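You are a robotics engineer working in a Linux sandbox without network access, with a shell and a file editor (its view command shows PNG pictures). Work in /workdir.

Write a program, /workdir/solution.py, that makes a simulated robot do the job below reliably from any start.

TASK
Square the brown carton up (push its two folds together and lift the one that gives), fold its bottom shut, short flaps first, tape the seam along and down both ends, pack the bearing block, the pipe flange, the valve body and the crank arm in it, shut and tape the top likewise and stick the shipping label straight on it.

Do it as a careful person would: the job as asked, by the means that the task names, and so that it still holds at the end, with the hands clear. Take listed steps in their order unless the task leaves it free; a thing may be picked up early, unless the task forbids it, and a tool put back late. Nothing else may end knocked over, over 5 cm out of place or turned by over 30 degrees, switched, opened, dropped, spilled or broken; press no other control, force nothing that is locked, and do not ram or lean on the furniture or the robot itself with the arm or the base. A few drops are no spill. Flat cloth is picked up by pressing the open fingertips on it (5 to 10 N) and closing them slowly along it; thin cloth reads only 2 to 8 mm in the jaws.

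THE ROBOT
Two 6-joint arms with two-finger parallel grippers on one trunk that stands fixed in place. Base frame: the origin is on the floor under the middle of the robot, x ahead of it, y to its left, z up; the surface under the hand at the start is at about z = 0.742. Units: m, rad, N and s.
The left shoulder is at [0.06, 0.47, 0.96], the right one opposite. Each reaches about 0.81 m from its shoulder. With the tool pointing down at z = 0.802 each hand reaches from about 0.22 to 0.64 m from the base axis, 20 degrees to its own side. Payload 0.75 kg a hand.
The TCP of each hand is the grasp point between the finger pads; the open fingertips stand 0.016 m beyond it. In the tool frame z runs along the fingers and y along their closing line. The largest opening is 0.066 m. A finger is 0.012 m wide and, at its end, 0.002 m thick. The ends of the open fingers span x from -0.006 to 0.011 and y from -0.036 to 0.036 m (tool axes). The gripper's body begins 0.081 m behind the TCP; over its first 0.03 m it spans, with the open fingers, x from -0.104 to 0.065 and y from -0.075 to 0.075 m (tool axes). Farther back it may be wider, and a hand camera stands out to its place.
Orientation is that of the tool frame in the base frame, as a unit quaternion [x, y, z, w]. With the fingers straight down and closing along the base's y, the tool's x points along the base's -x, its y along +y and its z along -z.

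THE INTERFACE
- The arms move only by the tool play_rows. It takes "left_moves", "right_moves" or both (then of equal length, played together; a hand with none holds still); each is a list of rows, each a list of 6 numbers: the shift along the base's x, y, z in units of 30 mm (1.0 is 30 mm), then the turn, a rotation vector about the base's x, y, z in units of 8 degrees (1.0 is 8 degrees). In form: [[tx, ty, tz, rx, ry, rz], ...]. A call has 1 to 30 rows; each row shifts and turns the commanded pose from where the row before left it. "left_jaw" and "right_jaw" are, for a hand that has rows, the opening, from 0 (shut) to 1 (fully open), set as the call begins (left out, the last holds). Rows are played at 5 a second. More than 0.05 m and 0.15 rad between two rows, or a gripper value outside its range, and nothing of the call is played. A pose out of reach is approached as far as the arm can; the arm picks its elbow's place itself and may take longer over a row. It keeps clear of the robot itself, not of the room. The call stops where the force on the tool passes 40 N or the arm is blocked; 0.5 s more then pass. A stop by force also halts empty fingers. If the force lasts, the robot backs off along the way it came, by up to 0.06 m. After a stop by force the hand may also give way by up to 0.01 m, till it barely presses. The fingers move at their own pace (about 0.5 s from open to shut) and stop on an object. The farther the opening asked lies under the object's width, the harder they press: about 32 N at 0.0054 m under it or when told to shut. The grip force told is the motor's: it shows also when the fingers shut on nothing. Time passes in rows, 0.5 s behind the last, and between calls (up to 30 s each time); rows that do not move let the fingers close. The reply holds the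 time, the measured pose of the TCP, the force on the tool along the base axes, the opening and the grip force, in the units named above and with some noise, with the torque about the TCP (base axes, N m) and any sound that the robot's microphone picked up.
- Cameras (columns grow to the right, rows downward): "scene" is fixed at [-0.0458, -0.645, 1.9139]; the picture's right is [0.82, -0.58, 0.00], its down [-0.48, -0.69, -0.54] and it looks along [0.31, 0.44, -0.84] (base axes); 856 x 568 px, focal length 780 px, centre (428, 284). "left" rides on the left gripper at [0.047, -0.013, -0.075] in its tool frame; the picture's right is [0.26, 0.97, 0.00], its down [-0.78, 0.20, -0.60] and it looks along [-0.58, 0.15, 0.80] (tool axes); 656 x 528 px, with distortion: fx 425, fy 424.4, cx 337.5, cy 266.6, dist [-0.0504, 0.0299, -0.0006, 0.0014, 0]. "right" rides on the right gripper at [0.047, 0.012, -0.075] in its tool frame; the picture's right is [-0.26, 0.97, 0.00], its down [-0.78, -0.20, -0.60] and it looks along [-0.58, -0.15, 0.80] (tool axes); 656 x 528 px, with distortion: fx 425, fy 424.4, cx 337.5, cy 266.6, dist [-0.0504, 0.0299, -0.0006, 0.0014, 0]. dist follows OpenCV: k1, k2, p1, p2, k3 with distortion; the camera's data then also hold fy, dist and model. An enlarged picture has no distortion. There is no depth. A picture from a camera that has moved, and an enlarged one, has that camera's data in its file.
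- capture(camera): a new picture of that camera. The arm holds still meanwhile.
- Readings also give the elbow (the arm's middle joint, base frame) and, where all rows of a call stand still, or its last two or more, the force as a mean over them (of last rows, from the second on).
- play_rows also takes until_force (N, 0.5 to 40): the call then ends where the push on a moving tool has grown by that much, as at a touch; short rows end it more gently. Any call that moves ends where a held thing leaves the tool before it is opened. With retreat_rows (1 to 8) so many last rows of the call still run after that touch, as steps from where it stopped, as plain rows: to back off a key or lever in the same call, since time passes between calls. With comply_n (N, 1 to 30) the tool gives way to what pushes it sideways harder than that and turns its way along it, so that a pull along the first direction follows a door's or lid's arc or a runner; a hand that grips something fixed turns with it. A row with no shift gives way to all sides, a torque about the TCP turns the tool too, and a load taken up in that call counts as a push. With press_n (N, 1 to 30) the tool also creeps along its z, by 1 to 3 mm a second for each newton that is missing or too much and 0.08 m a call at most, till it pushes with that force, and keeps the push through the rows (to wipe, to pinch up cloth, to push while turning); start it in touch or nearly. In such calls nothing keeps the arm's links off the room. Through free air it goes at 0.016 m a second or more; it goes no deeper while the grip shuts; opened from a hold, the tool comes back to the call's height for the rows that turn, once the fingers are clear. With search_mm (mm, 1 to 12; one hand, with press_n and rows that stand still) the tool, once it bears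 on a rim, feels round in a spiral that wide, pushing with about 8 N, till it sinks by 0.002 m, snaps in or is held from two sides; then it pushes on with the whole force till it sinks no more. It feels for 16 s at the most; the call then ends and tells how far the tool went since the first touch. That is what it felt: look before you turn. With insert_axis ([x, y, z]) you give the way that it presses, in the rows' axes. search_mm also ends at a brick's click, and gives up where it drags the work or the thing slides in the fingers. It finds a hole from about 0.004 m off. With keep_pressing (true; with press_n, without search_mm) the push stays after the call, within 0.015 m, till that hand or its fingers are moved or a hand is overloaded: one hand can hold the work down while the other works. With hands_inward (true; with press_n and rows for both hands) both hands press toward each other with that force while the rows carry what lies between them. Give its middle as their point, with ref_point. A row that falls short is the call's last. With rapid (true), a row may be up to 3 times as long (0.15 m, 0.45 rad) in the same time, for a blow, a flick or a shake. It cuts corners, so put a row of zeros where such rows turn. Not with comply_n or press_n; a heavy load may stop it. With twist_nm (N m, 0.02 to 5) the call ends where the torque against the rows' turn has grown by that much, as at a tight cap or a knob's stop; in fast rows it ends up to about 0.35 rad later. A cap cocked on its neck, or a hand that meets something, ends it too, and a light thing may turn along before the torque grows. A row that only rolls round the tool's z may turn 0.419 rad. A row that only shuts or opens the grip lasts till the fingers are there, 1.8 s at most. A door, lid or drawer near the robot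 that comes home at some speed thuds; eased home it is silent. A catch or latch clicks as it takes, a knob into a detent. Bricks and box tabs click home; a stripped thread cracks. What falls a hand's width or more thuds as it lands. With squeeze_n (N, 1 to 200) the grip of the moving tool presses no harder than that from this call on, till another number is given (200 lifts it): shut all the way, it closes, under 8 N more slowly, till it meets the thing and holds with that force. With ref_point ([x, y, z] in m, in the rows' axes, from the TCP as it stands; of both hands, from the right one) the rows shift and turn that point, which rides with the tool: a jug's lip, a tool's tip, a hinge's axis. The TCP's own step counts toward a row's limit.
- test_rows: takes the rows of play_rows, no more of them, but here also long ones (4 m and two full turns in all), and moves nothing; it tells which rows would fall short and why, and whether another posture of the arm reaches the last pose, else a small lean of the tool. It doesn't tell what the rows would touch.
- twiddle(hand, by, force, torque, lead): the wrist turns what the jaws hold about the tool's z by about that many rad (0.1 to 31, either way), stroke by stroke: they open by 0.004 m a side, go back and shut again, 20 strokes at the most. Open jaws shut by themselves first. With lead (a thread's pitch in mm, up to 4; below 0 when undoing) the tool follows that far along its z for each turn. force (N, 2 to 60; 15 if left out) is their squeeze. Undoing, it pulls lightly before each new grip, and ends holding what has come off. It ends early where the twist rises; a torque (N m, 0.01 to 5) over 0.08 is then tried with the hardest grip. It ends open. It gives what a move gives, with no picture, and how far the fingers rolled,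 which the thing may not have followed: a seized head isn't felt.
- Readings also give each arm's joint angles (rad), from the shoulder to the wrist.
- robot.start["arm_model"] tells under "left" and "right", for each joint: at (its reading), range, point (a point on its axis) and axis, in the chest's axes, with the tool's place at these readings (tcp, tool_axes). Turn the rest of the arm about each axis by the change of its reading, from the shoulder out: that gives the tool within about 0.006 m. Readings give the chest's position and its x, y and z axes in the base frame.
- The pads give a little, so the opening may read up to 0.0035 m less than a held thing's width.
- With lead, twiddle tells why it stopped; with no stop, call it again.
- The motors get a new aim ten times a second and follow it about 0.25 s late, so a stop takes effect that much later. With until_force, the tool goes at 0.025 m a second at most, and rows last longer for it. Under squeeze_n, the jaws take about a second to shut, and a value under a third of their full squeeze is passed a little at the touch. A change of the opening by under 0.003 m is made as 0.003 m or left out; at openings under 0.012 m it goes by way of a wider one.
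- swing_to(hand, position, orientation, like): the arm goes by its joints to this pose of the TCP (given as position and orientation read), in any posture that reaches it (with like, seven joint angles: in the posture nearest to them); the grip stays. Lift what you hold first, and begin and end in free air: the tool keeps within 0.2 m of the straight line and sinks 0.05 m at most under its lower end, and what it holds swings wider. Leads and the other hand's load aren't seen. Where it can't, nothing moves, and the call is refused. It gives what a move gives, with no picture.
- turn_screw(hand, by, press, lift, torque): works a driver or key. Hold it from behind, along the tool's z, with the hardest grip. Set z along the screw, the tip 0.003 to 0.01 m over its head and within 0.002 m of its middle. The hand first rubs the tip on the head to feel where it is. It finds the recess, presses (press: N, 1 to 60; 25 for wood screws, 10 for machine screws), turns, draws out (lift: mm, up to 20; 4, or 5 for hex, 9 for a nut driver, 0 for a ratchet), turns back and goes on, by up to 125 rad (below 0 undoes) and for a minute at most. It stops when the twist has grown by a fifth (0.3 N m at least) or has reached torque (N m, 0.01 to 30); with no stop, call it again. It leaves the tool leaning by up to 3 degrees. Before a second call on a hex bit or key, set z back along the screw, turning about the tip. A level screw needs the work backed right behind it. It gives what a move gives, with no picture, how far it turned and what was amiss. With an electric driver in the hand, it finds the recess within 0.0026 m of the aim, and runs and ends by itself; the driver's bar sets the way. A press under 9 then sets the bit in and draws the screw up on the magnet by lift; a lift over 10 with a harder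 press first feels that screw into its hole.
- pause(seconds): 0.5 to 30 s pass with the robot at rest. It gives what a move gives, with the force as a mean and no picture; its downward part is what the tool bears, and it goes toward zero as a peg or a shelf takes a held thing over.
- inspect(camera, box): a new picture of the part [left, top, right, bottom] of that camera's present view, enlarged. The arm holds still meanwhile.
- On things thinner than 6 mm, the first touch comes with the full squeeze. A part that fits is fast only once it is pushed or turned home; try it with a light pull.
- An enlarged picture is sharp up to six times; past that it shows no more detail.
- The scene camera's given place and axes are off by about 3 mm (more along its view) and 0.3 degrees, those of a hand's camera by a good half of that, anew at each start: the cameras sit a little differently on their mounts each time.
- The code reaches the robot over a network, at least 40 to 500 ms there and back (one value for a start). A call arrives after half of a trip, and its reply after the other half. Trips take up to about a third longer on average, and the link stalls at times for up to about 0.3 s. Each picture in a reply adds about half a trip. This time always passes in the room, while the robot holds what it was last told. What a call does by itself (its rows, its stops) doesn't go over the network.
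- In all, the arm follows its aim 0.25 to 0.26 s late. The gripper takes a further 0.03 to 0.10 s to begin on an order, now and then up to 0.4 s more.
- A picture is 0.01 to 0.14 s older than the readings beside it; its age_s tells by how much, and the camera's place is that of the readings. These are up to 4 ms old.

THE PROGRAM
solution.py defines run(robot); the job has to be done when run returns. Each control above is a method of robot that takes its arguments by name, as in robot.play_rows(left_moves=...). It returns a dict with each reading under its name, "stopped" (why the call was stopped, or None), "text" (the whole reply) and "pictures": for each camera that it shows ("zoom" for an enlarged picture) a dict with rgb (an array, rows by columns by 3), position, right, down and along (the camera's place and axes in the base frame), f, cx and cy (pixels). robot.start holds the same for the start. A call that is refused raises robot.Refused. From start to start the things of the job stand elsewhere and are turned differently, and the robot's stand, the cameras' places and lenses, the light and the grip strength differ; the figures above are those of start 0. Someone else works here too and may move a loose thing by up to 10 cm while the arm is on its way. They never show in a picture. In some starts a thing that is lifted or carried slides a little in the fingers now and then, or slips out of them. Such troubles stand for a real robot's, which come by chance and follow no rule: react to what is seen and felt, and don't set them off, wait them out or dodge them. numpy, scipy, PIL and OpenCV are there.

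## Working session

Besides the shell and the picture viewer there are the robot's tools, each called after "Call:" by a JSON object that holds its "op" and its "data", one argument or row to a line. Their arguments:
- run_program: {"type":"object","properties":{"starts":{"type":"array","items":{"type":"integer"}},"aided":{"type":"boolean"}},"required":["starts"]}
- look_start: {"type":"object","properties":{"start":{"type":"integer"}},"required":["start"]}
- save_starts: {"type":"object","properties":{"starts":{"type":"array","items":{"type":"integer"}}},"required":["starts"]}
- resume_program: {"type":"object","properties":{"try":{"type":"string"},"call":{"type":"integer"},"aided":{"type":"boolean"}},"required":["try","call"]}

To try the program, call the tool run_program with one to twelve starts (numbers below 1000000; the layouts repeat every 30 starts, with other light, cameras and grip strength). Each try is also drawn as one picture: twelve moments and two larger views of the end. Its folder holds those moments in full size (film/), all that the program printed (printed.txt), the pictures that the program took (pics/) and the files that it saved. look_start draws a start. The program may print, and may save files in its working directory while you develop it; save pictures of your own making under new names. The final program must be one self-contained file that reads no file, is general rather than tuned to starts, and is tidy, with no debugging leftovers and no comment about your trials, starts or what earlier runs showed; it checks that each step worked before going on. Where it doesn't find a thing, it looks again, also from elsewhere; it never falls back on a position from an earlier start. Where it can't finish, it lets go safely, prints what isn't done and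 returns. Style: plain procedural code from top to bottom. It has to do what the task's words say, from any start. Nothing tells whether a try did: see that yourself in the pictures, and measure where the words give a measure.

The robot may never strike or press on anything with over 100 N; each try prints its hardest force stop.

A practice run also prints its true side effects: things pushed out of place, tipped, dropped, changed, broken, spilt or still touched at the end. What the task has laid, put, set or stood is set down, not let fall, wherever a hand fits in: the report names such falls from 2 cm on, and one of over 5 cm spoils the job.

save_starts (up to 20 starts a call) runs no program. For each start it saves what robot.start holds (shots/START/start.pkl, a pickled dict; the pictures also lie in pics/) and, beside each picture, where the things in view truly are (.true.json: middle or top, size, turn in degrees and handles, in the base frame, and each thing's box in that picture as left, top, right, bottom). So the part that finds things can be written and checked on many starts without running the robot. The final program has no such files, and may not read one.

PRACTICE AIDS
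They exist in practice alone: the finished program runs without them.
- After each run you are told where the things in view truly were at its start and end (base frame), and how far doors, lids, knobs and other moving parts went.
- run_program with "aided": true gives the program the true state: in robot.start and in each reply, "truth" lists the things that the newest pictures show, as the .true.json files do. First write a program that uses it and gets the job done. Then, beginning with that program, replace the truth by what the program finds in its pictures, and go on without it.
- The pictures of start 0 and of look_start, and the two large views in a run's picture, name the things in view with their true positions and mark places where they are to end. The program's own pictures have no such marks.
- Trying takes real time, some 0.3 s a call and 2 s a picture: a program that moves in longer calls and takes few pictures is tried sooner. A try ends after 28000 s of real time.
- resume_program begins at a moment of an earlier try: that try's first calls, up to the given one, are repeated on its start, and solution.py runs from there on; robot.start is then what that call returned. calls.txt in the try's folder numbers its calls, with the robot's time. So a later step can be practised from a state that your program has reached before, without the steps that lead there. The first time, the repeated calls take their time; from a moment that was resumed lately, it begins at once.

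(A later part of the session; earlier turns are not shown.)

```bash
cd /workdir; for f in runs/109*/log.txt runs/107*/log.txt; do awk '/^long plan/{p=$6" "$7" "$8} /R -0.0 -0.0 -14.0/{l=$0} /^held \[[^]]*\]$|^stopped/{if(l!=""){sub(/.*-14.0 \|/,"",l); sub(/\[.*/,"",l); print FILENAME, p, l, $1; l=""}}' $f; done; grep -n "FLAP\b.*=\|BOARD.*=" src/geom.py src/vision.py src/survey.py | head -3; sed -n '/^ *54[0-9] /p;/^ *5[6-9][0-9] /p' runs/109_start77/calls.txt | cut -c1-200 | tail -22
```

```text
runs/109_start74/log.txt 18.5647, -33.8877, 193.7093]  2.0 0.9 2.3  held
runs/109_start74/log.txt 16.6231, -44.652, 39.1171]  -0.4 0.4 1.8  held
runs/109_start76/log.txt 20.1402, -35.932, 192.3044]  4.2 3.1 2.3  held
runs/109_start76/log.txt 11.6279, -34.8586, 193.8987]  -1.3 -0.1 3.0  held
runs/109_start77/log.txt 27.4894, -30.8935, 192.5115]  0.3 0.4 2.2  held
runs/109_start77/log.txt 23.191, -41.3499, 30.9024]  -1.2 -1.8 1.8  stopped
runs/109_start77/log.txt 23.191, -41.3499, 30.9024]  -0.7 -1.5 1.9  stopped
runs/109_start77/log.txt 23.191, -41.3499, 30.9024]  -1.6 0.7 1.7  stopped
runs/109_start77/log.txt 23.191, -41.3499, 30.9024]  -3.9 -1.2 1.9  stopped
runs/109_start78/log.txt 18.7573, -37.2035, 192.1298]  0.8 0.4 2.1  held
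runs/109_start78/log.txt 19.8275, -42.5602, 38.5981]  -0.6 -1.0 2.2  held
runs/109_start79/log.txt 17.5166, -38.9884, 188.0607]  -0.3 1.0 2.6  held
runs/109_start79/log.txt 16.6231, -44.652, 39.1171]  -0.5 -0.7 2.7  held
runs/109_start80/log.txt 16.8067, -38.0688, 188.8985]  2.3 0.9 1.7  held
runs/109_start80/log.txt 16.7407, -37.9367, 187.2871]  1.2 0.4 1.4  held
runs/109_start80/log.txt 16.6231, -44.652, 39.1171]  -0.7 -2.2 0.9  held
runs/109_start83/log.txt 14.6111, -36.8704, 194.78]  1.9 -0.5 2.5  held
runs/109_start83/log.txt 16.6231, -44.652, 39.1171]  -0.6 -1.1 2.6  held
runs/109_start86/log.txt 16.8135, -41.1313, 183.0599]  1.8 -0.2 0.3  held
runs/109_start86/log.txt 18.382, -40.9631, 5.6441]  -0.3 -1.2 -0.6  held
runs/109_start88/log.txt 16.7061, -42.548, 184.3824]  1.5 -1.0 2.7  held
runs/109_start88/log.txt 23.191, -41.3499, 30.9024]  -1.0 -1.0 3.0  stopped
runs/109_start88/log.txt 16.6231, -44.6487, 38.5981]  -0.9 -1.0 2.7  held
runs/107_start66/log.txt 17.6208, -37.8775, 189.956]  1.1 -0.2 1.8  held
runs/107_start66/log.txt 16.6231, -44.652, 39.1171]  0.3 -0.3 1.3  held
runs/107_start67/log.txt 16.7431, -39.7477, 184.3949]  1.0 0.9 2.8  held
runs/107_start68/log.txt 18.9882, -36.5588, 192.4615]  1.2 -0.1 1.6  held
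runs/107_start68/log.txt 17.0652, -38.0341, 10.0757]  -0.8 -1.1 1.1  held
runs/107_start69/log.txt 7.1127, -43.2088, 188.5594]  1.5 -0.8 1.2  held
runs/107_start69/log.txt 16.6231, -44.652, 39.1171]  -0.9 -1.6 1.1  held
runs/107_start69/log.txt 16.6231, -44.652, 39.1171]  -1.1 -1.5 1.5  held
runs/107_start70/log.txt 14.9361, -33.8911, 196.2861]  0.2 1.1 1.4  held
runs/107_start70/log.txt 13.0398, -37.5178, 184.8476]  0.0 0.3 0.8  held
runs/107_start70/log.txt 12.3124, -39.0999, 182.1714]  -0.7 -0.6 1.0  held
runs/107_start71/log.txt 15.4062, -35.7534, 193.2777]  1.9 0.6 1.8  held
runs/107_start71/log.txt 16.6231, -44.652, 39.1171]  -0.9 -1.9 1.0  held
runs/107_start72/log.txt 21.2556, -35.4531, 192.2489]  1.1 2.3 3.7  held
runs/107_start72/log.txt 18.382, -40.9631, 5.6441]  -0.3 -0.6 3.1  held
runs/107_start73/log.txt 16.6535, -39.062, 185.7551]  3.6 -0.4 3.0  held
runs/107_start73/log.txt 12.0724, -37.8505, 183.7348]  -0.3 0.0 2.3  held
src/vision.py:277:LENGTH, WIDTH, BOARD, FLAP = 0.220, 0.150, 0.0035, 0.0764
578 947.1 s play_rows
579 948.2 s play_rows
580 949.3 s play_rows
581 950.4 s play_rows
582 951.5 s play_rows
583 952.4 s play_rows
584 954.2 s play_rows
585 955.3 s play_rows
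586 956.4 s play_rows
587 957.5 s play_rows
588 958.6 s play_rows
589 959.6 s play_rows
590 960.8 s play_rows
591 961.9 s play_rows
592 962.8 s play_rows
593 964.1 s play_rows
594 965.7 s play_rows
595 965.9 s inspect
596 967.3 s play_rows
597 969.1 s play_rows
598 970.0 s swing_to
599 970.9 s swing_to
```

```bash
cd /workdir; grep -v "^odd stops" runs/109_start85/log.txt | sed -n '/== saved square/,$p' | cut -c1-215 | grep -v "^glide\|^spot\|^r \|^sweep\|^cpu\|^lower\|^span" | head -120; ls runs/109_start85/s_*
```

```text
== saved square call 154 t 300.5
stand right 0.6914
in [0.469, -0.079, 0.744] -108.0 0 lw=92
width 0.0028
down [0.444, 0.007, 0.869] 153.0 90 lw=90
shares [0.9, 0.22]
carton is bottom up [0.4104, -0.0603] [62.5, 89.3, 1.4, 2.0, 1.2, -1.2] 0.9
== saved up call 178 t 340.4
short plan 0.4601 [-27.3398, 2.234, 88.1183, -1.0, -6.5119, 91.843, -11.1662, -10.7573, 93.8235, -0.0102, -7.7778, 86.4095] [-0.0104, 0.0335]
above [0.445, 0.007, 0.868] 153.0 90 lw=90
start [0.445, 0.007, 0.868] 153.0 90 lw=90
bear 0 L 0.0 0.0 0.0 | 0.0 -0.2 0.6 R 0.0 0.0 0.0 | -0.6 -1.4 0.4 [0.445, 0.007, 0.868] 153.0 90 lw=90
bear 1 L 1.0 -0.6 -0.1 | 1.1 1.9 1.1 R -0.6 -0.1 0.1 | -6.4 7.2 1.5 [0.451, 0.001, 0.868] 152.0 90 lbf=11 lw=87 rbf=5
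bear 2 L 1.8 -0.6 -0.4 | 2.1 2.4 0.7 R -1.8 0.6 0.1 | -4.1 3.3 0.6 [0.455, -0.001, 0.868] 153.0 90 lbf=26 lw=86 rbf=8
bear 3 L 2.5 -0.5 -1.1 | 1.9 1.7 -0.5 R -4.0 1.7 -1.1 | -3.1 1.0 -1.3 [0.458, -0.002, 0.868] 153.0 90 lbf=41 lw=87 rbf=14
bear 4 L 3.0 -0.4 -2.4 | -0.8 0.0 1.8 R -4.8 1.8 -2.5 | 7.6 -7.6 3.2 [0.468, -0.007, 0.868] 153.0 90 lbf=68 lw=87 rbf=10
bear 5 L 2.8 -0.2 -3.4 | -14.5 -6.7 4.8 R -4.0 1.1 -3.3 | 20.3 -17.5 8.3 [0.487, -0.013, 0.868] 151.0 90 lbf=36 lw=87
bear 6 L 0.6 0.1 -3.8 | -9.3 -6.4 6.0 R -1.2 -0.5 -2.5 | 7.3 -5.4 4.7 [0.487, -0.013, 0.868] 151.0 90 lbf=36 lw=87
bear 7 L -1.5 0.3 -2.9 | 1.8 -0.4 5.9 R 0.5 -1.3 -1.9 | -5.6 6.7 4.8 [0.487, -0.013, 0.868] 151.0 90 lbf=36 lw=87
bear 8 L -2.5 0.9 -1.7 | 7.0 1.7 4.7 R 0.9 -1.3 -0.9 | -7.0 5.9 2.9 [0.487, -0.013, 0.868] 151.0 90 lbf=36 lw=87
bear 9 L -2.8 1.5 -0.8 | 10.3 3.0 3.3 R 1.0 -1.6 -1.1 | -7.7 8.0 1.1 [0.487, -0.013, 0.868] 151.0 90 lbf=35 lw=87
bear 10 L -2.6 1.9 -0.1 | 10.1 2.4 3.2 R 1.3 -1.5 -0.5 | -8.4 9.6 1.4 [0.489, -0.014, 0.868] 151.0 90 lbf=34 lw=87
bear 11 L -2.4 2.2 0.5 | 8.7 2.6 -0.4 R 1.5 -1.2 0.4 | -9.3 7.7 0.7 [0.49, -0.015, 0.868] 151.0 90 lbf=33 lw=87 rbf=4
bear 12 L -2.2 2.5 1.1 | 6.6 3.1 -7.1 R 1.4 -1.2 0.8 | -8.3 6.8 0.0 [0.492, -0.016, 0.868] 151.0 90 lbf=31 lw=87 rbf=6
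bear 13 L -2.0 2.8 0.3 | 4.1 3.6 -12.5 R 1.3 -1.3 1.4 | -6.6 5.0 -2.8 [0.492, -0.016, 0.868] 151.0 90 lbf=28 lw=87 rbf=7
bear 14 L -1.5 2.9 -2.6 | 3.4 3.3 -12.5 R 0.6 -1.0 0.8 | -6.3 3.9 -2.8 [0.492, -0.015, 0.868] 151.0 90 lbf=29 lw=87 rbf=8
bear 15 L -1.0 3.1 -5.5 | 3.0 3.3 -12.5 R -0.0 -0.9 0.2 | -6.5 3.6 -2.8 [0.492, -0.015, 0.868] 151.0 90 lbf=29 lw=87 rbf=8
bear 16 L -0.7 3.2 -8.4 | 2.6 3.5 -12.4 R -0.5 -0.9 -0.5 | -4.2 2.8 -1.6 [0.492, -0.015, 0.868] 151.0 90 lbf=30 lw=87 rbf=9
bent [0.492, -0.015, 0.868] 151.0 90 lbf=30 lw=87 rbf=9
bent [[[-0.6661, 3.2189, -8.3709], [2.6401, 3.4727, -12.3996]], [[-0.5394, -0.8517, -0.5142], [-4.2271, 2.8313, -1.6476]]]
bear 0 L -2.2 1.2 -3.6 | 8.0 3.2 -2.7 R 2.2 -1.2 -3.6 | -7.9 7.8 9.8 [0.492, -0.016, 0.868] 151.0 90 lbf=34 lw=87 rbf=4
bear 1 L -0.7 0.4 -2.5 | 6.8 1.9 7.9 R 0.7 -0.4 -2.5 | -2.8 3.9 11.5 [0.493, -0.015, 0.868] 151.0 90 lbf=33 lw=87
bear 2 L 0.0 0.0 -0.6 | 0.8 1.4 4.8 R -0.0 0.0 -0.5 | -0.1 -1.6 4.0 [0.493, -0.015, 0.868] 151.0 90 lbf=33 lw=87
bear 3 L 0.0 0.0 0.0 | -2.1 -0.2 2.8 R -0.0 0.0 0.0 | -1.7 -0.9 2.0 [0.493, -0.015, 0.868] 151.0 90 lbf=33 lw=87
free [0.493, -0.015, 0.868] 151.0 90 lbf=33 lw=87
shares [0.77, 0.42, 0.79, 0.43]
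shares [0.77, 0.81, 0.79, 0.82]
shares [0.77, 0.81, 0.79, 0.85]
carton is bottom up [0.4528, -0.0801] [60.4, 86.3, 1.5, 7.2, -0.3, 0.5] 0.83
shift [1.0, 1.0]
held [0.48, -0.036, 0.868] 151.0 90 fbf=-10 lbf=19 lw=54
down [0.483, -0.025, 0.868] 142.0 90 fbf=-3 lbf=17 lw=71
shares [0.74, 0.29]
shares [0.74, 0.74]
shares [0.74, 0.74]
carton is bottom up [0.4188, -0.0656] [52.0, 70.9] 0.74
short plan 0.0629 [-27.2892, -9.0504, 90.7632, -2.8319, -4.4536, 73.6628, -15.5666, -5.1645, 92.278, -5.9317, -5.5256, 88.7153] [-0.0208, 0.0321]
above [0.483, -0.025, 0.868] 142.0 90 fbf=-3 lbf=17 lw=71
start [0.483, -0.025, 0.868] 142.0 90 fbf=-3 lbf=17 lw=71
bear 0 L 0.0 0.0 0.0 | -0.0 0.1 -1.3 R 0.0 0.0 0.0 | -1.0 -1.2 0.8 [0.483, -0.025, 0.868] 142.0 90 fbf=-3 lbf=17 lw=71
bear 1 L 0.6 -0.9 -0.5 | -0.7 2.7 -1.1 R -0.5 -0.1 0.2 | 1.4 -0.3 1.1 [0.484, -0.027, 0.868] 142.0 90 fbf=-3 lbf=20 lw=76
bear 2 L 0.8 -1.1 -1.2 | -1.0 1.8 -0.4 R -0.5 0.3 0.2 | -0.8 -1.4 1.0 [0.485, -0.024, 0.868] 144.0 90 fbf=-3 lbf=29 lw=80
bear 3 L 0.9 -1.2 -2.1 | 0.1 1.5 0.8 R -1.0 0.3 0.0 | -2.3 0.8 -0.4 [0.486, -0.021, 0.868] 147.0 90 fbf=-3 lbf=39 lw=83 rbf=4
bear 4 L 0.9 -1.1 -3.0 | 1.3 0.9 2.3 R -2.3 1.7 -1.9 | -3.3 1.0 -3.3 [0.487, -0.02, 0.868] 148.0 90 fbf=-4 lbf=50 lw=84 rbf=8
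bear 5 L 1.0 -0.9 -3.9 | 2.3 0.1 3.7 R -2.8 1.6 -3.8 | 2.7 -2.9 -0.1 [0.488, -0.021, 0.868] 149.0 90 lbf=68 lw=86 rbf=6
bear 6 L 1.0 -0.6 -4.7 | 4.6 0.3 5.1 R -2.3 1.1 -5.1 | 2.8 -1.2 1.1 [0.49, -0.022, 0.868] 149.0 90 lbf=76 lw=87 rbf=6
bear 7 L 1.0 0.2 -4.2 | 0.5 -2.0 5.2 R -1.3 0.4 -5.9 | 2.6 -1.6 4.2 [0.495, -0.024, 0.868] 149.0 90 lbf=86 lw=87 rbf=3
bear 8 L 0.4 1.0 -3.3 | -1.2 -1.4 2.0 R -0.4 -0.6 -5.2 | -0.1 2.3 5.6 [0.498, -0.027, 0.868] 148.0 90 lbf=92 lw=87 rbf=7
bear 9 L -0.4 1.9 -2.8 | -1.5 -3.6 4.1 R 0.3 -1.3 -3.9 | -3.7 8.5 9.9 [0.503, -0.032, 0.868] 147.0 90 lbf=101 lw=88 rbf=5
bear 10 L -1.0 2.3 -1.7 | 0.1 -3.8 2.5 R 0.9 -1.8 -2.7 | -5.8 11.8 5.9 [0.506, -0.036, 0.868] 146.0 90 lbf=102 lw=87 rbf=3
bear 11 L -1.3 2.5 -0.8 | 0.2 -2.1 -0.2 R 1.3 -1.5 -0.8 | -7.7 11.0 1.4 [0.509, -0.036, 0.868] 147.0 90 lbf=103 lw=87 rbf=4
bear 12 L -1.6 2.8 -0.2 | -0.3 -1.3 -6.0 R 1.4 -1.4 0.1 | -8.0 9.6 0.7 [0.509, -0.036, 0.868] 147.0 90 lbf=107 lw=87 rbf=6
bear 13 L -1.8 3.0 -0.6 | -0.8 0.3 -11.2 R 1.2 -1.6 0.8 | -7.0 7.0 -1.2 [0.51, -0.036, 0.868] 147.0 90 lbf=110 lw=87 rbf=7
bear 14 L -1.7 2.7 -3.2 | -0.4 0.4 -11.2 R 0.6 -1.2 0.4 | -7.3 7.3 0.6 [0.51, -0.036, 0.868] 147.0 90 lbf=111 lw=87 rbf=7
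bear 15 L -1.5 2.5 -5.8 | -1.0 0.8 -10.8 R 0.2 -1.2 0.0 | -5.4 7.6 2.0 [0.51, -0.036, 0.868] 147.0 90 lbf=112 lw=87 rbf=7
bear 16 L -1.5 2.4 -8.3 | -1.0 0.7 -10.9 R 0.1 -1.0 -0.1 | -5.4 7.5 2.0 [0.51, -0.036, 0.868] 147.0 90 lbf=112 lw=87 rbf=7
bent [0.51, -0.036, 0.868] 147.0 90 lbf=112 lw=87 rbf=7
bent [[[-1.493, 2.3713, -8.2548], [-0.9533, 0.6923, -10.8517]], [[0.1207, -1.0183, -0.1308], [-5.3683, 7.4691, 1.9946]]]
bear 0 L -1.4 2.2 -3.7 | 0.6 -2.8 -2.0 R 1.5 -2.4 -4.1 | -8.8 13.4 2.7 [0.51, -0.037, 0.868] 146.0 90 lbf=106 lw=87 rbf=5
bear 1 L -0.4 0.7 -2.5 | -0.4 -2.6 7.4 R 0.5 -0.8 -2.8 | -6.1 7.8 1.8 [0.509, -0.036, 0.868] 146.0 90 lbf=98 lw=87
bear 2 L 0.0 -0.0 -0.6 | -0.3 0.0 2.3 R 0.0 0.0 -0.5 | -0.8 0.4 0.8 [0.508, -0.034, 0.868] 147.0 90 lbf=84 lw=87
bear 3 L 0.0 0.0 0.0 | -1.2 0.8 0.6 R -0.0 0.0 0.0 | -1.6 -1.1 -3.9 [0.508, -0.034, 0.868] 147.0 90 lbf=67 lw=87
free [0.508, -0.034, 0.868] 147.0 90 lbf=67 lw=87
shares [0.83, 0.45, 0.87, 0.46]
carton is bottom up [0.4632, -0.0958] [56.8, 87.0, 1.2, 88.9, -0.3, 2.6] 0.85
shift [0.9642, 1.0]
held [0.513, -0.038, 0.868] 147.0 90 lbf=67 lw=87
down [0.448, 0.0, 0.868] 153.0 90 lbf=67 lw=87
shares [0.82, 0.28]
carton is bottom up [0.4104, -0.0648] [62.8, 86.5] 0.82
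short plan 0.456 [-24.0775, 10.6705, 293.4212, 3.9124, 16.5887, 264.0618, -3.3872, 0.7953, 273.897, -0.3979, 12.4384, 274.4081] [0.0357, 0.0334]
above [0.448, 0.0, 0.868] 153.0 90 lbf=67 lw=87
start [0.448, 0.0, 0.868] 153.0 90 lbf=67 lw=87
bear 0 L 0.0 0.0 0.0 | -0.7 -1.0 -1.0 R 0.0 0.0 0.0 | 0.3 -1.6 0.7 [0.448, 0.0, 0.868] 153.0 90 lbf=67 lw=87
bear 1 L 0.7 -0.7 -0.4 | -1.7 0.9 -1.1 R -0.1 -0.2 0.2 | -1.2 0.7 0.5 [0.454, -0.003, 0.868] 154.0 90 lbf=67 lw=87
bear 2 L 1.2 -0.9 -1.1 | -4.3 -0.8 1.8 R -0.2 -0.2 0.3 | 1.0 0.1 -0.1 [0.462, -0.005, 0.868] 155.0 90 lbf=67 lw=87 rbf=3
bear 3 L 1.2 -0.9 -1.5 | -3.4 -1.0 1.8 R -0.0 -0.1 0.3 | 0.4 0.3 -0.4 [0.466, -0.007, 0.868] 155.0 90 lbf=67 lw=87 rbf=3
bear 4 L 1.1 -1.0 -2.1 | -1.5 -2.3 3.2 R 0.1 -0.0 0.2 | 0.3 0.2 0.4 [0.469, -0.008, 0.868] 156.0 90 lbf=67 lw=87 rbf=3
bear 5 L 1.5 -1.5 -3.5 | -0.6 -1.8 3.1 R 0.2 0.0 0.3 | -1.1 2.1 -1.7 [0.47, -0.01, 0.868] 156.0 90 lbf=68 lw=87 rbf=4
bear 6 L 0.8 -1.4 -3.9 | 2.9 -1.1 4.6 R 0.1 0.3 -0.2 | -0.9 2.9 0.6 [0.47, -0.01, 0.868] 157.0 90 lbf=76 lw=87 rbf=5
bear 7 L 0.4 -1.2 -4.5 | 6.4 -0.0 5.9 R 0.2 0.7 -0.1 | -0.6 0.2 -0.4 [0.47, -0.01, 0.868] 158.0 90 lbf=82 lw=87 rbf=6
bear 8 L -0.1 -0.7 -3.5 | 8.2 1.6 3.9 R 0.0 0.6 -0.1 | -0.0 -0.4 -0.9 [0.471, -0.011, 0.868] 159.0 90 lbf=87 lw=87 rbf=6
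bear 9 L -0.4 -0.1 -2.5 | 5.7 1.2 3.3 R 0.1 0.5 -1.5 | 1.5 -1.0 1.2 [0.477, -0.014, 0.868] 160.0 90 lbf=77 lw=88
bear 10 L -0.9 0.5 -1.4 | 4.9 0.2 1.5 R 0.9 0.0 -2.3 | 2.2 -1.7 1.2 [0.48, -0.015, 0.868] 160.0 90 lbf=70 lw=88
bear 11 L -1.2 0.7 -0.5 | 4.1 2.4 -5.7 R 2.0 -0.6 -2.8 | -0.7 0.1 1.2 [0.486, -0.017, 0.868] 161.0 90 lbf=74 lw=88
bear 12 L -1.5 1.2 -0.9 | 2.8 2.7 -12.8 R 2.9 -1.3 -2.9 | -0.4 1.5 1.8 [0.49, -0.019, 0.868] 161.0 90 lbf=79 lw=88
bear 13 L -1.8 1.4 -2.7 | 1.4 3.0 -19.0 R 4.2 -1.9 -2.5 | -2.7 3.9 1.1 [0.492, -0.018, 0.868] 162.0 90 lbf=83 lw=91 rbf=-4
bear 14 L -1.5 1.3 -6.8 | 1.0 2.9 -18.9 R 3.9 -1.6 -2.2 | -3.1 3.9 1.0 [0.492, -0.018, 0.868] 162.0 90 lbf=82 lw=91 rbf=-3
bear 15 L -2.0 1.5 -9.2 | 0.6 3.0 -19.1 R 3.6 -1.2 -2.0 | -3.1 3.9 1.0 [0.492, -0.018, 0.868] 162.0 90 lbf=82 lw=91 rbf=-3
bear 16 L -2.8 1.9 -9.4 | 1.3 2.7 -18.8 R 3.3 -0.8 -1.7 | -3.2 3.7 1.0 [0.492, -0.018, 0.868] 162.0 90 lbf=82 lw=91 rbf=-3
bent [0.492, -0.018, 0.868] 162.0 90 lbf=82 lw=91 rbf=-3
bent [[[-2.7647, 1.8716, -9.4498], [1.2713, 2.6843, -18.8165]], [[3.2566, -0.8312, -1.7366], [-3.1571, 3.6761, 0.9938]]]
bear 0 L -2.2 1.3 -3.6 | 7.3 1.8 -7.6 R 2.1 -1.3 -3.6 | -6.6 7.6 8.0 [0.491, -0.019, 0.869] 161.0 90 lbf=82 lw=92 rbf=-7
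bear 1 L -0.7 0.4 -2.5 | 5.3 -0.3 3.4 R 0.7 -0.4 -2.4 | -2.4 3.4 6.4 [0.489, -0.019, 0.87] 159.0 90 lbf=70 lw=89 rbf=-4
bear 2 L 0.0 0.0 -0.6 | -1.0 -1.9 2.8 R -0.0 0.0 -0.5 | -1.5 2.1 2.2 [0.49, -0.023, 0.868] 158.0 90 lbf=67 lw=87
bear 3 L 0.0 -0.0 0.0 | -1.8 -0.0 1.7 R -0.0 0.0 0.0 | 1.5 -0.6 0.1 [0.49, -0.023, 0.868] 158.0 90 lbf=67 lw=87
free [0.49, -0.023, 0.868] 158.0 90 lbf=67 lw=87
!! trouble the fingers didn't get down into the carton
anchor left [1.0, 1.0, 1.0, -0.0, 0.0, 0.0] None
anchor right [1.0, 2.0, 0.0, 0.0, -0.0, -0.0] None
shares [0.89, 0.39, 0.89, 0.86]
carton is bottom up [0.4585, -0.0922] [67.4, 86.8, 2.0, 88.5, -1.5, 86.0] 0.89
shift [1.0, 1.0]
held [0.489, -0.023, 0.868] 158.0 90 lbf=67 lw=87
down [0.441, 0.004, 0.868] 153.0 90 lbf=67 lw=87
shares [0.83, 0.28]
carton is bottom up [0.4038, -0.0619] [62.7, 86.3] 0.83
short plan 0.5384 [-26.8281, 15.5694, 272.4673, 2.5536, 14.9274, 265.0, -2.2978, 0.638, 273.66, -1.0635, 11.0716, 273.0] [0.034, 0.0349]
above [0.441, 0.004, 0.868] 153.0 90 lbf=67 lw=87
start [0.441, 0.004, 0.868] 153.0 90 lbf=67 lw=87
runs/109_start85/s_001_FAILED.png
```

```bash
cd /workdir; sed -n 60,273p src/carton.py
```

```text
    start = np.concatenate([box["place"], [box["fold"]], [box["flaps"].get(key, 0.0) for key in loose]])
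    sigma = np.concatenate([vec(0.03, 0.03, 0.15, fold_spread), np.full(len(loose), 0.3)])
    x, _, counts = fit_outlines(S, lambda x: [("card", box_solids(state(x)))], start, sigma, views, (30, 20, 12, 8, 5, 4), 8)
    return state(x), counts[:, 1].sum() / max(counts[:, 0].sum(), 60)


def lookout(hand, target, swing=0.0, distance=0.40):
    """A pose on the hand's own side from which its camera sees the target."""
    bearing = np.arctan2(*(target - shoulder(hand))[1::-1]) + swing
    return viewing_pose(hand, target, distance, leaning(15 * DEG, bearing, bearing + np.pi / 2))


def find_carton(S, *guesses, hands=HANDS, loose=(), fold_spread=0.1):
    """Look at the carton with these hands and the scene camera, from other places too if need be. The first guess is the likeliest."""
    best = (guesses[0], 0.0)
    for swing in (0.0, 25 * DEG, -20 * DEG):
        target = middle_frame(best[0] if best[1] > 0.4 else guesses[0])[:3, 3]
        attempt(S, travel, **{hand: lookout(hand, target, SIDE[hand] * swing) for hand in hands}, floor=1.03, jaws={hand: JAW for hand in hands})
        rest(S)
        views = [look(S, hand) for hand in hands] + [look_closely(S, target + block((-0.17, -0.2, -0.1), (0.17, 0.2, 0.14)))]
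        for moved in (lambda guess: guess, lambda guess: searched(guess, views), lambda guess: guess | {"place": best[0]["place"]}):
            if best[1] < 0.82:
                fits = [fit_carton(S, moved(guess), views, loose, fold_spread) for guess in guesses]
                note("shares", [round(fit[1], 2) for fit in fits])
                best = max([best, fits[0]] + [(box, share - 0.02) for box, share in fits[1:]], key=lambda fit: fit[1])
        note("carton is", best[0]["stance"], best[0]["place"][:2], np.round(vec(best[0]["place"][2], best[0]["fold"], *(best[0]["flaps"][key] for key in loose)) / DEG, 1), round(best[1], 2))
        show_fit(views, [("card", box_solids(best[0]))])
        if best[1] > 0.65:
            break
    if best[1] < 0.45:
        raise Trouble("the carton can't be made out")
    S["box"], S["views"] = best[0], views
    return best[0]


# ---------------------------------------------------------------- standing the carton on end


def roof_grip(box, along, rolled):
    """The fingers reach over the upper long flap and pinch the wall behind its crease."""
    return front_frame(box) @ wall_frames(box["fold"])["back"] @ pose((along, -HALF_LONG - 0.001, -BOARD / 2), axes(EY, -EZ if rolled else EZ))


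def standing_poses(box, goal, along, rolled):
    """The hand's way from the lying carton's roof to where the carton stands with that end up."""
    first, last = roof_grip(box, along, rolled), roof_grip(goal | {"fold": box["fold"]}, along, rolled)
    pitch, yaw = -np.pi / 2 * middle_frame(box)[:3, 0], goal["place"][2] - box["place"][2]
    ahead = first[:3, 2]
    poses = [shifted(turned(first, tilt * DEG * np.cross(EZ, ahead), first[:3, 3]), up * EZ - back * ahead)
             for tilt, back, up in ((18, 0.115, 0.10), (18, 0.115, 0), (12, 0.03, 0), (0, 0, 0), (0, 0, 0.05))]
    for s in np.linspace(0, 1, 9)[1:]:
        drop = (2 * HALF_LONG + FLAP) * np.sin(s * np.pi / 2) + (WIDTH + BOARD) * np.cos(s * np.pi / 2)
        p = first[:3, 3] + s * (last[:3, 3] - first[:3, 3])
        poses.append(pose((p[0], p[1], MAT_Z + drop + 0.05), rz(s * s * yaw) @ rot(s * pitch) @ first[:3, :3]))
    return poses + [last, shifted(last, 0.11 * EZ)]


def plan_standing(box, goal):
    """The hand that takes the carton best, its way, and how well it reaches along that."""
    ways = [(hand, standing_poses(box, goal | {"place": goal["place"] - (0, 0, back)}, along, rolled))
            for hand in HANDS for back in (0, np.pi) for along in (0, -0.05, 0.05) for rolled in (False, True)]
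    hand, poses = max(ways, key=lambda way: min(0.7, ease(*way)[0]))
    return hand, poses, ease(hand, poses)[0]


def stand_on_end(S, box, goal):
    """Take the lying carton by its roof and stand it up with its near end on top."""
    hand, poses, score = plan_standing(box, goal)
    note("stand", hand, score)
    travel(S, **{hand: poses, other_hand(hand): parked(other_hand(hand))}, floor=0.96, jaws={hand: 0.05})
    go(S, hand, poses[1])
    settle(S, hand)
    go(S, hand, poses[2:4], step=0.015, turn=0.08)
    settle(S, hand, within=0.003)
    peek(S, "in")
    set_jaw(S, hand, 0.0, 5)
    note("width", width(S, hand))
    S["taken"][hand] = (poses[3], BOARD)
    go(S, hand, poses[4], step=0.012)
    go(S, hand, poses[5:-2], step=0.02, turn=0.1)
    go(S, hand, shifted(poses[-2], 0.012 * EZ), step=0.012)
    settle(S, hand)
    feel(S, hand, -EZ, 0.024, behind=0.002)
    peek(S, "down")
    release(S, hand, 0.035)
    go(S, hand, shifted(S["aim"][hand], 0.115 * EZ), step=0.02)


# ---------------------------------------------------------------- turning the carton over between two hands

SIDE_GRIP = vec(0, 0.014, 0)


def bearing_of(v):
    return np.arctan2(v[1], v[0])


def flipping_frames(box, goal, sense):
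    """Frames on the line between the hands, as the carton goes up, over and down, with the share of the turn."""
    start, end = middle_frame(box) @ pose(SIDE_GRIP), middle_frame(goal) @ pose(-SIDE_GRIP)
    corners = block((-LENGTH / 2, -HALF_LONG - BOARD, 0), (LENGTH / 2 + BOARD, HALF_LONG + FLAP, 0)) - SIDE_GRIP
    frames = []
    for s in np.linspace(0, 1, 15):
        R = rz(s * (goal["place"][2] - box["place"][2])) @ start[:3, :3] @ rz(sense * s * np.pi)
        p = start[:3, 3] + s * (end[:3, 3] - start[:3, 3])
        frames.append((pose((p[0], p[1], MAT_Z + 0.022 - (corners @ R[2]).min()), R), s))
    return [(start, 0.0)] + frames + [(pose(end[:3, 3], frames[-1][0][:3, :3]), 1.0)]


def inward_of(hand, T):
    return -SIDE[hand] * T[:3, 2]


def side_poses(hand, frames, tilt, aside, closing, turning):
    """A hand's fingertips on its long wall all the way: two of them that turn with the carton, or both as one pivot."""
    poses = []
    for T, s in frames:
        inward = inward_of(hand, T)
        if turning:
            across = T[:3, :3] @ vec(np.cos(closing), np.sin(closing), 0)
            down = T[:3, :3] @ vec(-np.sin(closing), np.cos(closing), 0) * np.sign(np.cos(closing))
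            roll = tilt * np.cos(s * np.pi) + aside
            R = axes(np.cos(roll) * inward + np.sin(roll) * down, across)
        else:
            R = leaning(np.pi / 2 - tilt, bearing_of(inward) + aside, bearing_of(inward) + aside + closing)
        poses.append(tip_pose(T[:3, 3] - inward * (WIDTH / 2 + BOARD + 0.005 * abs(R[:, 0] @ inward)), R))
    return poses


def obstacles(S, *but):
    """Blocks round the things that lie on the bench."""
    return np.concatenate([solids for name, solids in S["solids"].items() if name not in but])


def room_over_bench(S, T, opening=0.0):
    """How far the hand keeps from the bench and from the things on it."""
    solids = at(T, hand_solids(opening))
    lowest = solids[2:, :, 2].min()
    return lowest - MAT_Z if lowest > 0.85 else min(lowest - MAT_Z, clearance(solids, obstacles(S)))


def plan_side(S, hand, frames, turning):
    def room(poses):
        worst = 1.0
        for k in (0, -1, -3, -5, 3):
            body, T, inward = at(poses[k], hand_solids(0.0)[2:].reshape(-1, 3)), frames[k][0], inward_of(hand, frames[k][0])
            off = (T[:3, 3] - body) @ inward - WIDTH / 2 - BOARD
            worst = min(worst, off.min() / 0.02, room_over_bench(S, shifted(poses[k], -0.01 * inward), JAW * turning) / 0.025)
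        return worst

    def square_on(poses):
        return (0.29 - max(abs(T[:3, 0] @ inward_of(hand, F) + 0.03) for T, (F, _) in zip(poses, frames))) / 0.04

    turns = [(t, a, c) for c in (0, 180, 15, 195, -15, 165) for t, a in ((13, -2), (13, 2), (15, -2), (15, 2), (10, 0))] if turning else [
        (t, a, c) for a in (0, 20, -20, 35, -35) for t in (35, 45, 25) for c in (0, 180, 30, 210, -30, 150, 60, 240, -60, 120, 90, -90)]
    return best_of((side_poses(hand, frames, *vec(*turn) * DEG, turning) for turn in turns), square_on, lambda poses: ease(hand, poses[::2])[0] / 0.7, room)


def plan_turn_over(S, box, goal):
    plans = []
    for sense in (1, -1):
        frames = flipping_frames(box, goal, sense)
        for turner in HANDS:
            sides = {hand: plan_side(S, hand, frames, hand == turner) for hand in HANDS}
            plans.append((min(side[1] for side in sides.values()), turner, frames, {hand: side[0] for hand, side in sides.items()}))
            note("turn over", sense, turner, [side[1] for side in sides.values()])
    return max(plans, key=lambda plan: plan[0])


def carry_between(S, frames, poses, turner=None, force=6.0):
    """Squeeze the carton between the hands and take it through the frames, as long as it stays between them."""
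    def apart(k, out, up=0.0):
        return [shifted(poses[hand][k], up * EZ - out * inward_of(hand, frames[k][0])) for hand in HANDS]

    def squeeze(k, newton):
        S["push"] = {hand: newton * inward_of(hand, frames[k][0]) for hand in HANDS}

    def held():
        note("span", np.linalg.norm(tip(S, "left") - tip(S, "right")) - WIDTH - 2 * BOARD, lag(S, "left")[:3] * 1000, lag(S, "right")[:3] * 1000)
        return abs(np.linalg.norm(tip(S, "left") - tip(S, "right")) - WIDTH - 2 * BOARD) < 0.016

    travel(S, *apart(0, 0.045, 0.12), floor=0.96, jaws={hand: JAW * (hand == turner) for hand in HANDS})
    move(S, *apart(0, 0.03, 0.01))
    move(S, *apart(0, 0.012), step=0.01)
    settle(S, *HANDS)
    move(S, *apart(0, 0.0), step=0.004)
    squeeze(0, force)
    follow(S, *([T] * 4 for T in apart(0, 0.0)))
    peek(S, "held")
    for k in range(1, len(frames)):
        if not held():
            break
        squeeze(k, force)
        move(S, *apart(k, 0.0, -0.004 * (turner is not None and k == len(frames) - 1)), step=0.008, turn=0.08)
    squeeze(k, 0.0)
    move(S, *(shifted(S["aim"][hand], -0.015 * inward_of(hand, frames[k][0]) + 0.008 * EZ) for hand in HANDS), step=0.005)
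    peek(S, "down")
    move(S, *(shifted(S["aim"][hand], 0.13 * EZ - 0.04 * inward_of(hand, frames[k][0])) for hand in HANDS))


def turn_over(S, box, goal):
    _, turner, frames, poses = plan_turn_over(S, box, goal)
    carry_between(S, frames, poses, turner)


def shift_carton(S, box, goal):
    """Slide the standing carton to a better place between the two hands."""
    level = pose((0, -0.03 * (box["stance"] == "upright"), 0))
    first, last = middle_frame(box) @ level, middle_frame(goal) @ level
    frames = [(blend(first, last, s), s) for s in np.linspace(0, 1, 6)]
    sides = {hand: plan_side(S, hand, frames, False) for hand in HANDS}
    note("shift", [side[1] for side in sides.values()])
    carry_between(S, frames, {hand: side[0] for hand, side in sides.items()})
```

```bash
cd /workdir; cat src/survey.py; grep -v "^odd stops" runs/109_start85/log.txt | sed -n '1,/== saved square/p' | cut -c1-215 | grep -v "^glide\|^spot\|^r \|^sweep\|^cpu\|^lower\|^span\|^bear" | head -70; ls runs/109_start85/f_*
```

```text
from motion import *

# ---------------------------------------------------------------- the flat carton and the calibration

FLAT_FOLD = 2 * DEG
MAT_SIZE, HAND_CAMERA = vec(0.304, 0.423), vec(0.047, 0, -0.075)
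GRID_X, GRID_Y = np.arange(0.10, 0.80, 0.004), np.arange(-0.55, 0.45, 0.004)


def lying(x, y, yaw):
    """The carton on its front wall; at yaw 0 its top flaps point away from the robot."""
    return pose((x, y, MAT_Z + BOARD), rz(yaw - np.pi / 2))


def shift_grid(span, step):
    line = np.arange(-round(span / step), round(span / step) + 1) * step
    return np.array([(x, y, 0.0) for x in line for y in line])


def best_rectangle(score, size, yaws):
    """Middle, yaw and mean score of the rectangle that covers the most of a ground map."""
    best, cell = (-np.inf,), GRID_X[1] - GRID_X[0]
    reach_ = int(np.hypot(*size) / 2 / cell) + 1
    X, Y = np.mgrid[-reach_:reach_ + 1, -reach_:reach_ + 1] * cell
    for yaw in yaws:
        inside = (np.abs(X * np.cos(yaw) + Y * np.sin(yaw)) < size[0] / 2) & (np.abs(Y * np.cos(yaw) - X * np.sin(yaw)) < size[1] / 2)
        total = cv2.filter2D(score, -1, inside.astype(np.float32) / inside.sum(), borderType=cv2.BORDER_CONSTANT)
        i, j = np.unravel_index(np.argmax(total), total.shape)
        if total[i, j] > best[0]:
            best = (total[i, j], vec(GRID_X[i], GRID_Y[j]), yaw)
    return best[1], best[2], best[0]


def mean_map(views, name, z):
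    total, count = np.zeros((len(GRID_X), len(GRID_Y)), np.float32), 0
    for view in views:
        image, seen = ground_map(view, colour(view, name), z, GRID_X, GRID_Y)
        total, count = total + (2 * image - 1) * seen, count + seen
    return (total / np.maximum(count, 1)).astype(np.float32)


def flat_model(x):
    return [("card", carton_solids(lying(*x[:3]), FLAT_FOLD, {}))]


def guess_flat(views):
    middle, yaw, score = best_rectangle(mean_map(views, "card", 0.75), (0.25, 0.37), np.arange(-60, 61, 3) * DEG)
    return vec(*(middle + WIDTH / 2 * vec(-np.sin(yaw), np.cos(yaw))), yaw), score


def viewing_pose(hand, target, distance, R):
    """The pose with these axes at which the free part of the hand's picture is centred on the target."""
    return pose(target - R @ (unit(vec(-0.42, 0.08 * SIDE[hand], 0.88)) * distance + HAND_CAMERA - 0.012 * SIDE[hand] * EY), R)


def survey_poses(hand, target):
    s, poses = SIDE[hand], []
    for tilt, towards, yaw, distance in ((15, 50, -75, 0.40), (35, 20, -100, 0.36), (10, 70, -25, 0.40), (40, 85, -40, 0.33),
                                         (25, 60, 25, 0.38), (20, 45, 70, 0.36)):
        T = viewing_pose(hand, target, distance, leaning(tilt * DEG, -s * towards * DEG, np.pi / 2 + s * yaw * DEG))
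        T[0, 3], T[2, 3] = np.clip(T[0, 3], 0.22, 0.5), max(T[2, 3], 0.92)
        while reach(hand, T) > 0.57:
            T = shifted(T, 0.01 * unit((shoulder(hand) - T[:3, 3]) * vec(1, 1, 0)))
        poses.append(T)
    return poses


def out_of_sight(S, hand, points):
    """A place to wait at which the arm hides the least of these points from the scene camera."""
    def hidden(T):
        mask = np.zeros_like(S["scene"]["hidden"])
        for solid in robot_solids(hand, arm_solutions(hand, T)[0], JAW):
            paint(mask, S["scene"], solid)
        return sample(mask, project(S["scene"], points)).mean()

    return min((shifted(parked(hand), (x, y * SIDE[hand], 0)) for x, y in ((0, 0), (0, 0.2), (0.2, 0.1), (-0.06, 0.3), (0.2, 0.25))), key=hidden)


def survey(S):
    """Find the flat carton and calibrate the cameras and the joints on it. Returns where its front wall lies."""
    travel(S, parked("left"), parked("right"), floor=0.9, jaws={hand: JAW for hand in HANDS})
    for _ in range(3):
        S["errors"], S["errors cov"], S["scene known"] = np.zeros(len(ERRORS_SPREAD)), np.diag(ERRORS_SPREAD ** 2), True
        travel(S, **{hand: survey_poses(hand, vec(0.43, -0.04, MAT_Z))[0] for hand in HANDS}, floor=0.9)
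        rest(S)
        S["scene"] = look(S, "scene")
        x, score = guess_flat([S["scene"]] + [look(S, hand) for hand in HANDS])
        note("guess", x, score)
        middle = at(lying(*x), (WIDTH / 2, 0, 0))
        travel(S, *(out_of_sight(S, hand, middle + shift_grid(0.2, 0.02)) for hand in HANDS), floor=0.9)
        rest(S)
        views = [look_closely(S, middle + block((-0.2, -0.27, 0), (0.2, 0.27, 0)))]
        for hand in HANDS:
            for T in survey_poses(hand, middle):
                travel(S, **{hand: T}, floor=0.88)
                rest(S)
                views.append(look(S, hand))
            travel(S, **{hand: parked(hand)}, floor=0.88)
        x, worst = calibrate(S, views, x)
        if worst > 0.45:
            break
    else:
        raise Trouble("the flat carton can't be made out")
    S["mat"] = best_rectangle(mean_map(views, "not bench", MAT_Z), MAT_SIZE, [0.0])[0]
    for hand in HANDS:
        resume_from_here(S, hand)
        anchor(S, hand)
    return x


def calibrate(S, views, x):
    """Returns the carton's place and the share of its outline that agrees in the view that agrees least."""
    spread = S["errors cov"]
    x = fit_outlines(S, flat_model, x, (0.02, 0.02, 0.08), views, (50, 40, 30, 20, 12, 8, 5), 8, learn=True)[0]
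    S["errors cov"] = spread
    x, _, counts = fit_outlines(S, flat_model, x, (0.02, 0.02, 0.08), views, (8, 5, 4, 4), learn=True)
    shares = (counts[:, 1] + 15) / (counts[:, 0] + 15)
    S["scene known"] = shares[0] > 0.85
    S["errors"][:6] *= S["scene known"]
    note("calibrated", x, np.round(shares, 2), S["errors"][6:12] / DEG, S["errors"][18:24] / DEG)
    return x, shares[1:].min()
guess [0.4749, -0.008, -0.3665] 0.9415
calibrated [0.4804, 0.0019, -0.38] [1.0, 0.92, 1.0, 0.93, 0.97, 0.92, 1.0, 0.94, 0.99, 0.8, 0.84, 0.97, 0.99] [-0.1141, -0.1627, -0.1677, -0.4766, 1.3467, 1.8003] [-0.6378, 0.3136, -0.4418, 1.33, 0.6044, 1.3501]
anchor left [-0.0, 0.0, 0.0, -0.0, 0.0, 0.0] None
anchor right [-0.0, 1.0, -0.0, 0.0, -0.0, 0.0] None
shares [0.95]
carton is lying [0.4523, -0.0687] [-21.7, 1.9] 0.95
== saved seen call 61 t 114.7
ratings [1.79, 1.24, 11.37, 3.4, 1.87, 1.37, -1.63, 2.15]
drag [0.5, 0.0, -0.0873] 1.002 [1.43, 1.42, 11.24, 3.65, 1.37, 1.61, 4.19, 1.01]
above [0.479, 0.001, 0.744] -112.0 0 
start [0.479, 0.001, 0.744] -112.0 0 
shares [0.94, 0.94]
carton is lying [0.4626, -0.0697] [-19.7, 1.9] 0.94
dragged [0.486, 0.001, 0.744] -110.0 0 
ratings [1.68, 1.37, 11.09, 3.36, 1.68, 1.24, -1.33, 2.4]
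drag [0.5, 0.0, -0.0873] 1.002 [1.43, 1.42, 11.24, 3.65, 1.37, 1.61, 4.19, 1.01]
above [0.486, 0.001, 0.744] -110.0 0 
start [0.486, 0.001, 0.744] -110.0 0 
shares [0.94, 0.94]
carton is lying [0.4665, -0.07] [-18.7, 1.9] 0.94
dragged [0.489, 0.001, 0.744] -109.0 0 
ratings [1.65, 1.42, 11.03, 3.34, 1.61, 1.21, -0.67, 2.38]
drag [0.5, 0.0, -0.0873] 1.002 [1.43, 1.42, 11.24, 3.65, 1.37, 1.61, 4.19, 1.01]
above [0.489, 0.001, 0.744] -109.0 0 
start [0.489, 0.001, 0.744] -109.0 0 
shares [0.92, 0.92]
carton is lying [0.4703, -0.0696] [-16.7, 1.9] 0.92
dragged [0.49, 0.001, 0.744] -107.0 0 
ratings [1.74, 1.42, 11.29, 3.22, 1.58, 1.29, 0.34, 2.27]
mat [292.6637, -29.0089, -1.925]
lifted 0.0092 [5.1567, 17.2403, -0.4249] [-118.2698, -32.1358, 4.3041] [247.7718, -29.3621, 34.6457] -0.1974 2.4407
lifted [0.494, 0.009, 0.744] -107.0 0 lw=12
spun [0.499, 0.01, 0.744] -108.0 0 lw=15
38 [-128.4015, -30.5676, 3.0751] [211.8231, -26.2831, 102.3801] 0.0057 0.0039
38 [0.5, 0.009, 0.744] -108.0 0 lw=42
84 [-31.3721, -32.1903, 6.1337] [202.2807, -33.167, 155.5742]
84 [0.466, -0.082, 0.747] -110.0 1 lw=89
off [0.465, -0.082, 0.744] -109.0 0 lw=91
116 [0.467, -0.077, 0.744] -109.0 0 lw=114
135 [0.468, -0.075, 0.744] -109.0 0 lw=134
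135 [0.468, -0.075, 0.744] -109.0 0 lw=135
free [0.467, -0.079, 0.744] -108.0 0 lw=92
shares [0.84, 0.2, 0.16, 0.18, 0.53]
carton is lying [0.4692, -0.0762] [-18.6, 91.9] 0.84
squared [0.467, -0.079, 0.744] -108.0 0 lw=92
== saved square call 154 t 300.5
runs/109_start85/f_001.png
runs/109_start85/f_002.png
runs/109_start85/f_003.png
runs/109_start85/f_004.png
runs/109_start85/f_005.png
runs/109_start85/f_006.png
runs/109_start85/f_007.png
runs/109_start85/f_008.png
runs/109_start85/f_009.png
runs/109_start85/f_010.png
runs/109_start85/f_011.png
runs/109_start85/f_012.png
runs/109_start85/f_013.png
runs/109_start85/f_014.png
runs/109_start85/f_015.png
runs/109_start85/f_016.png
runs/109_start85/f_017.png
runs/109_start85/f_018.png
runs/109_start85/f_019.png
runs/109_start85/f_020.png
```

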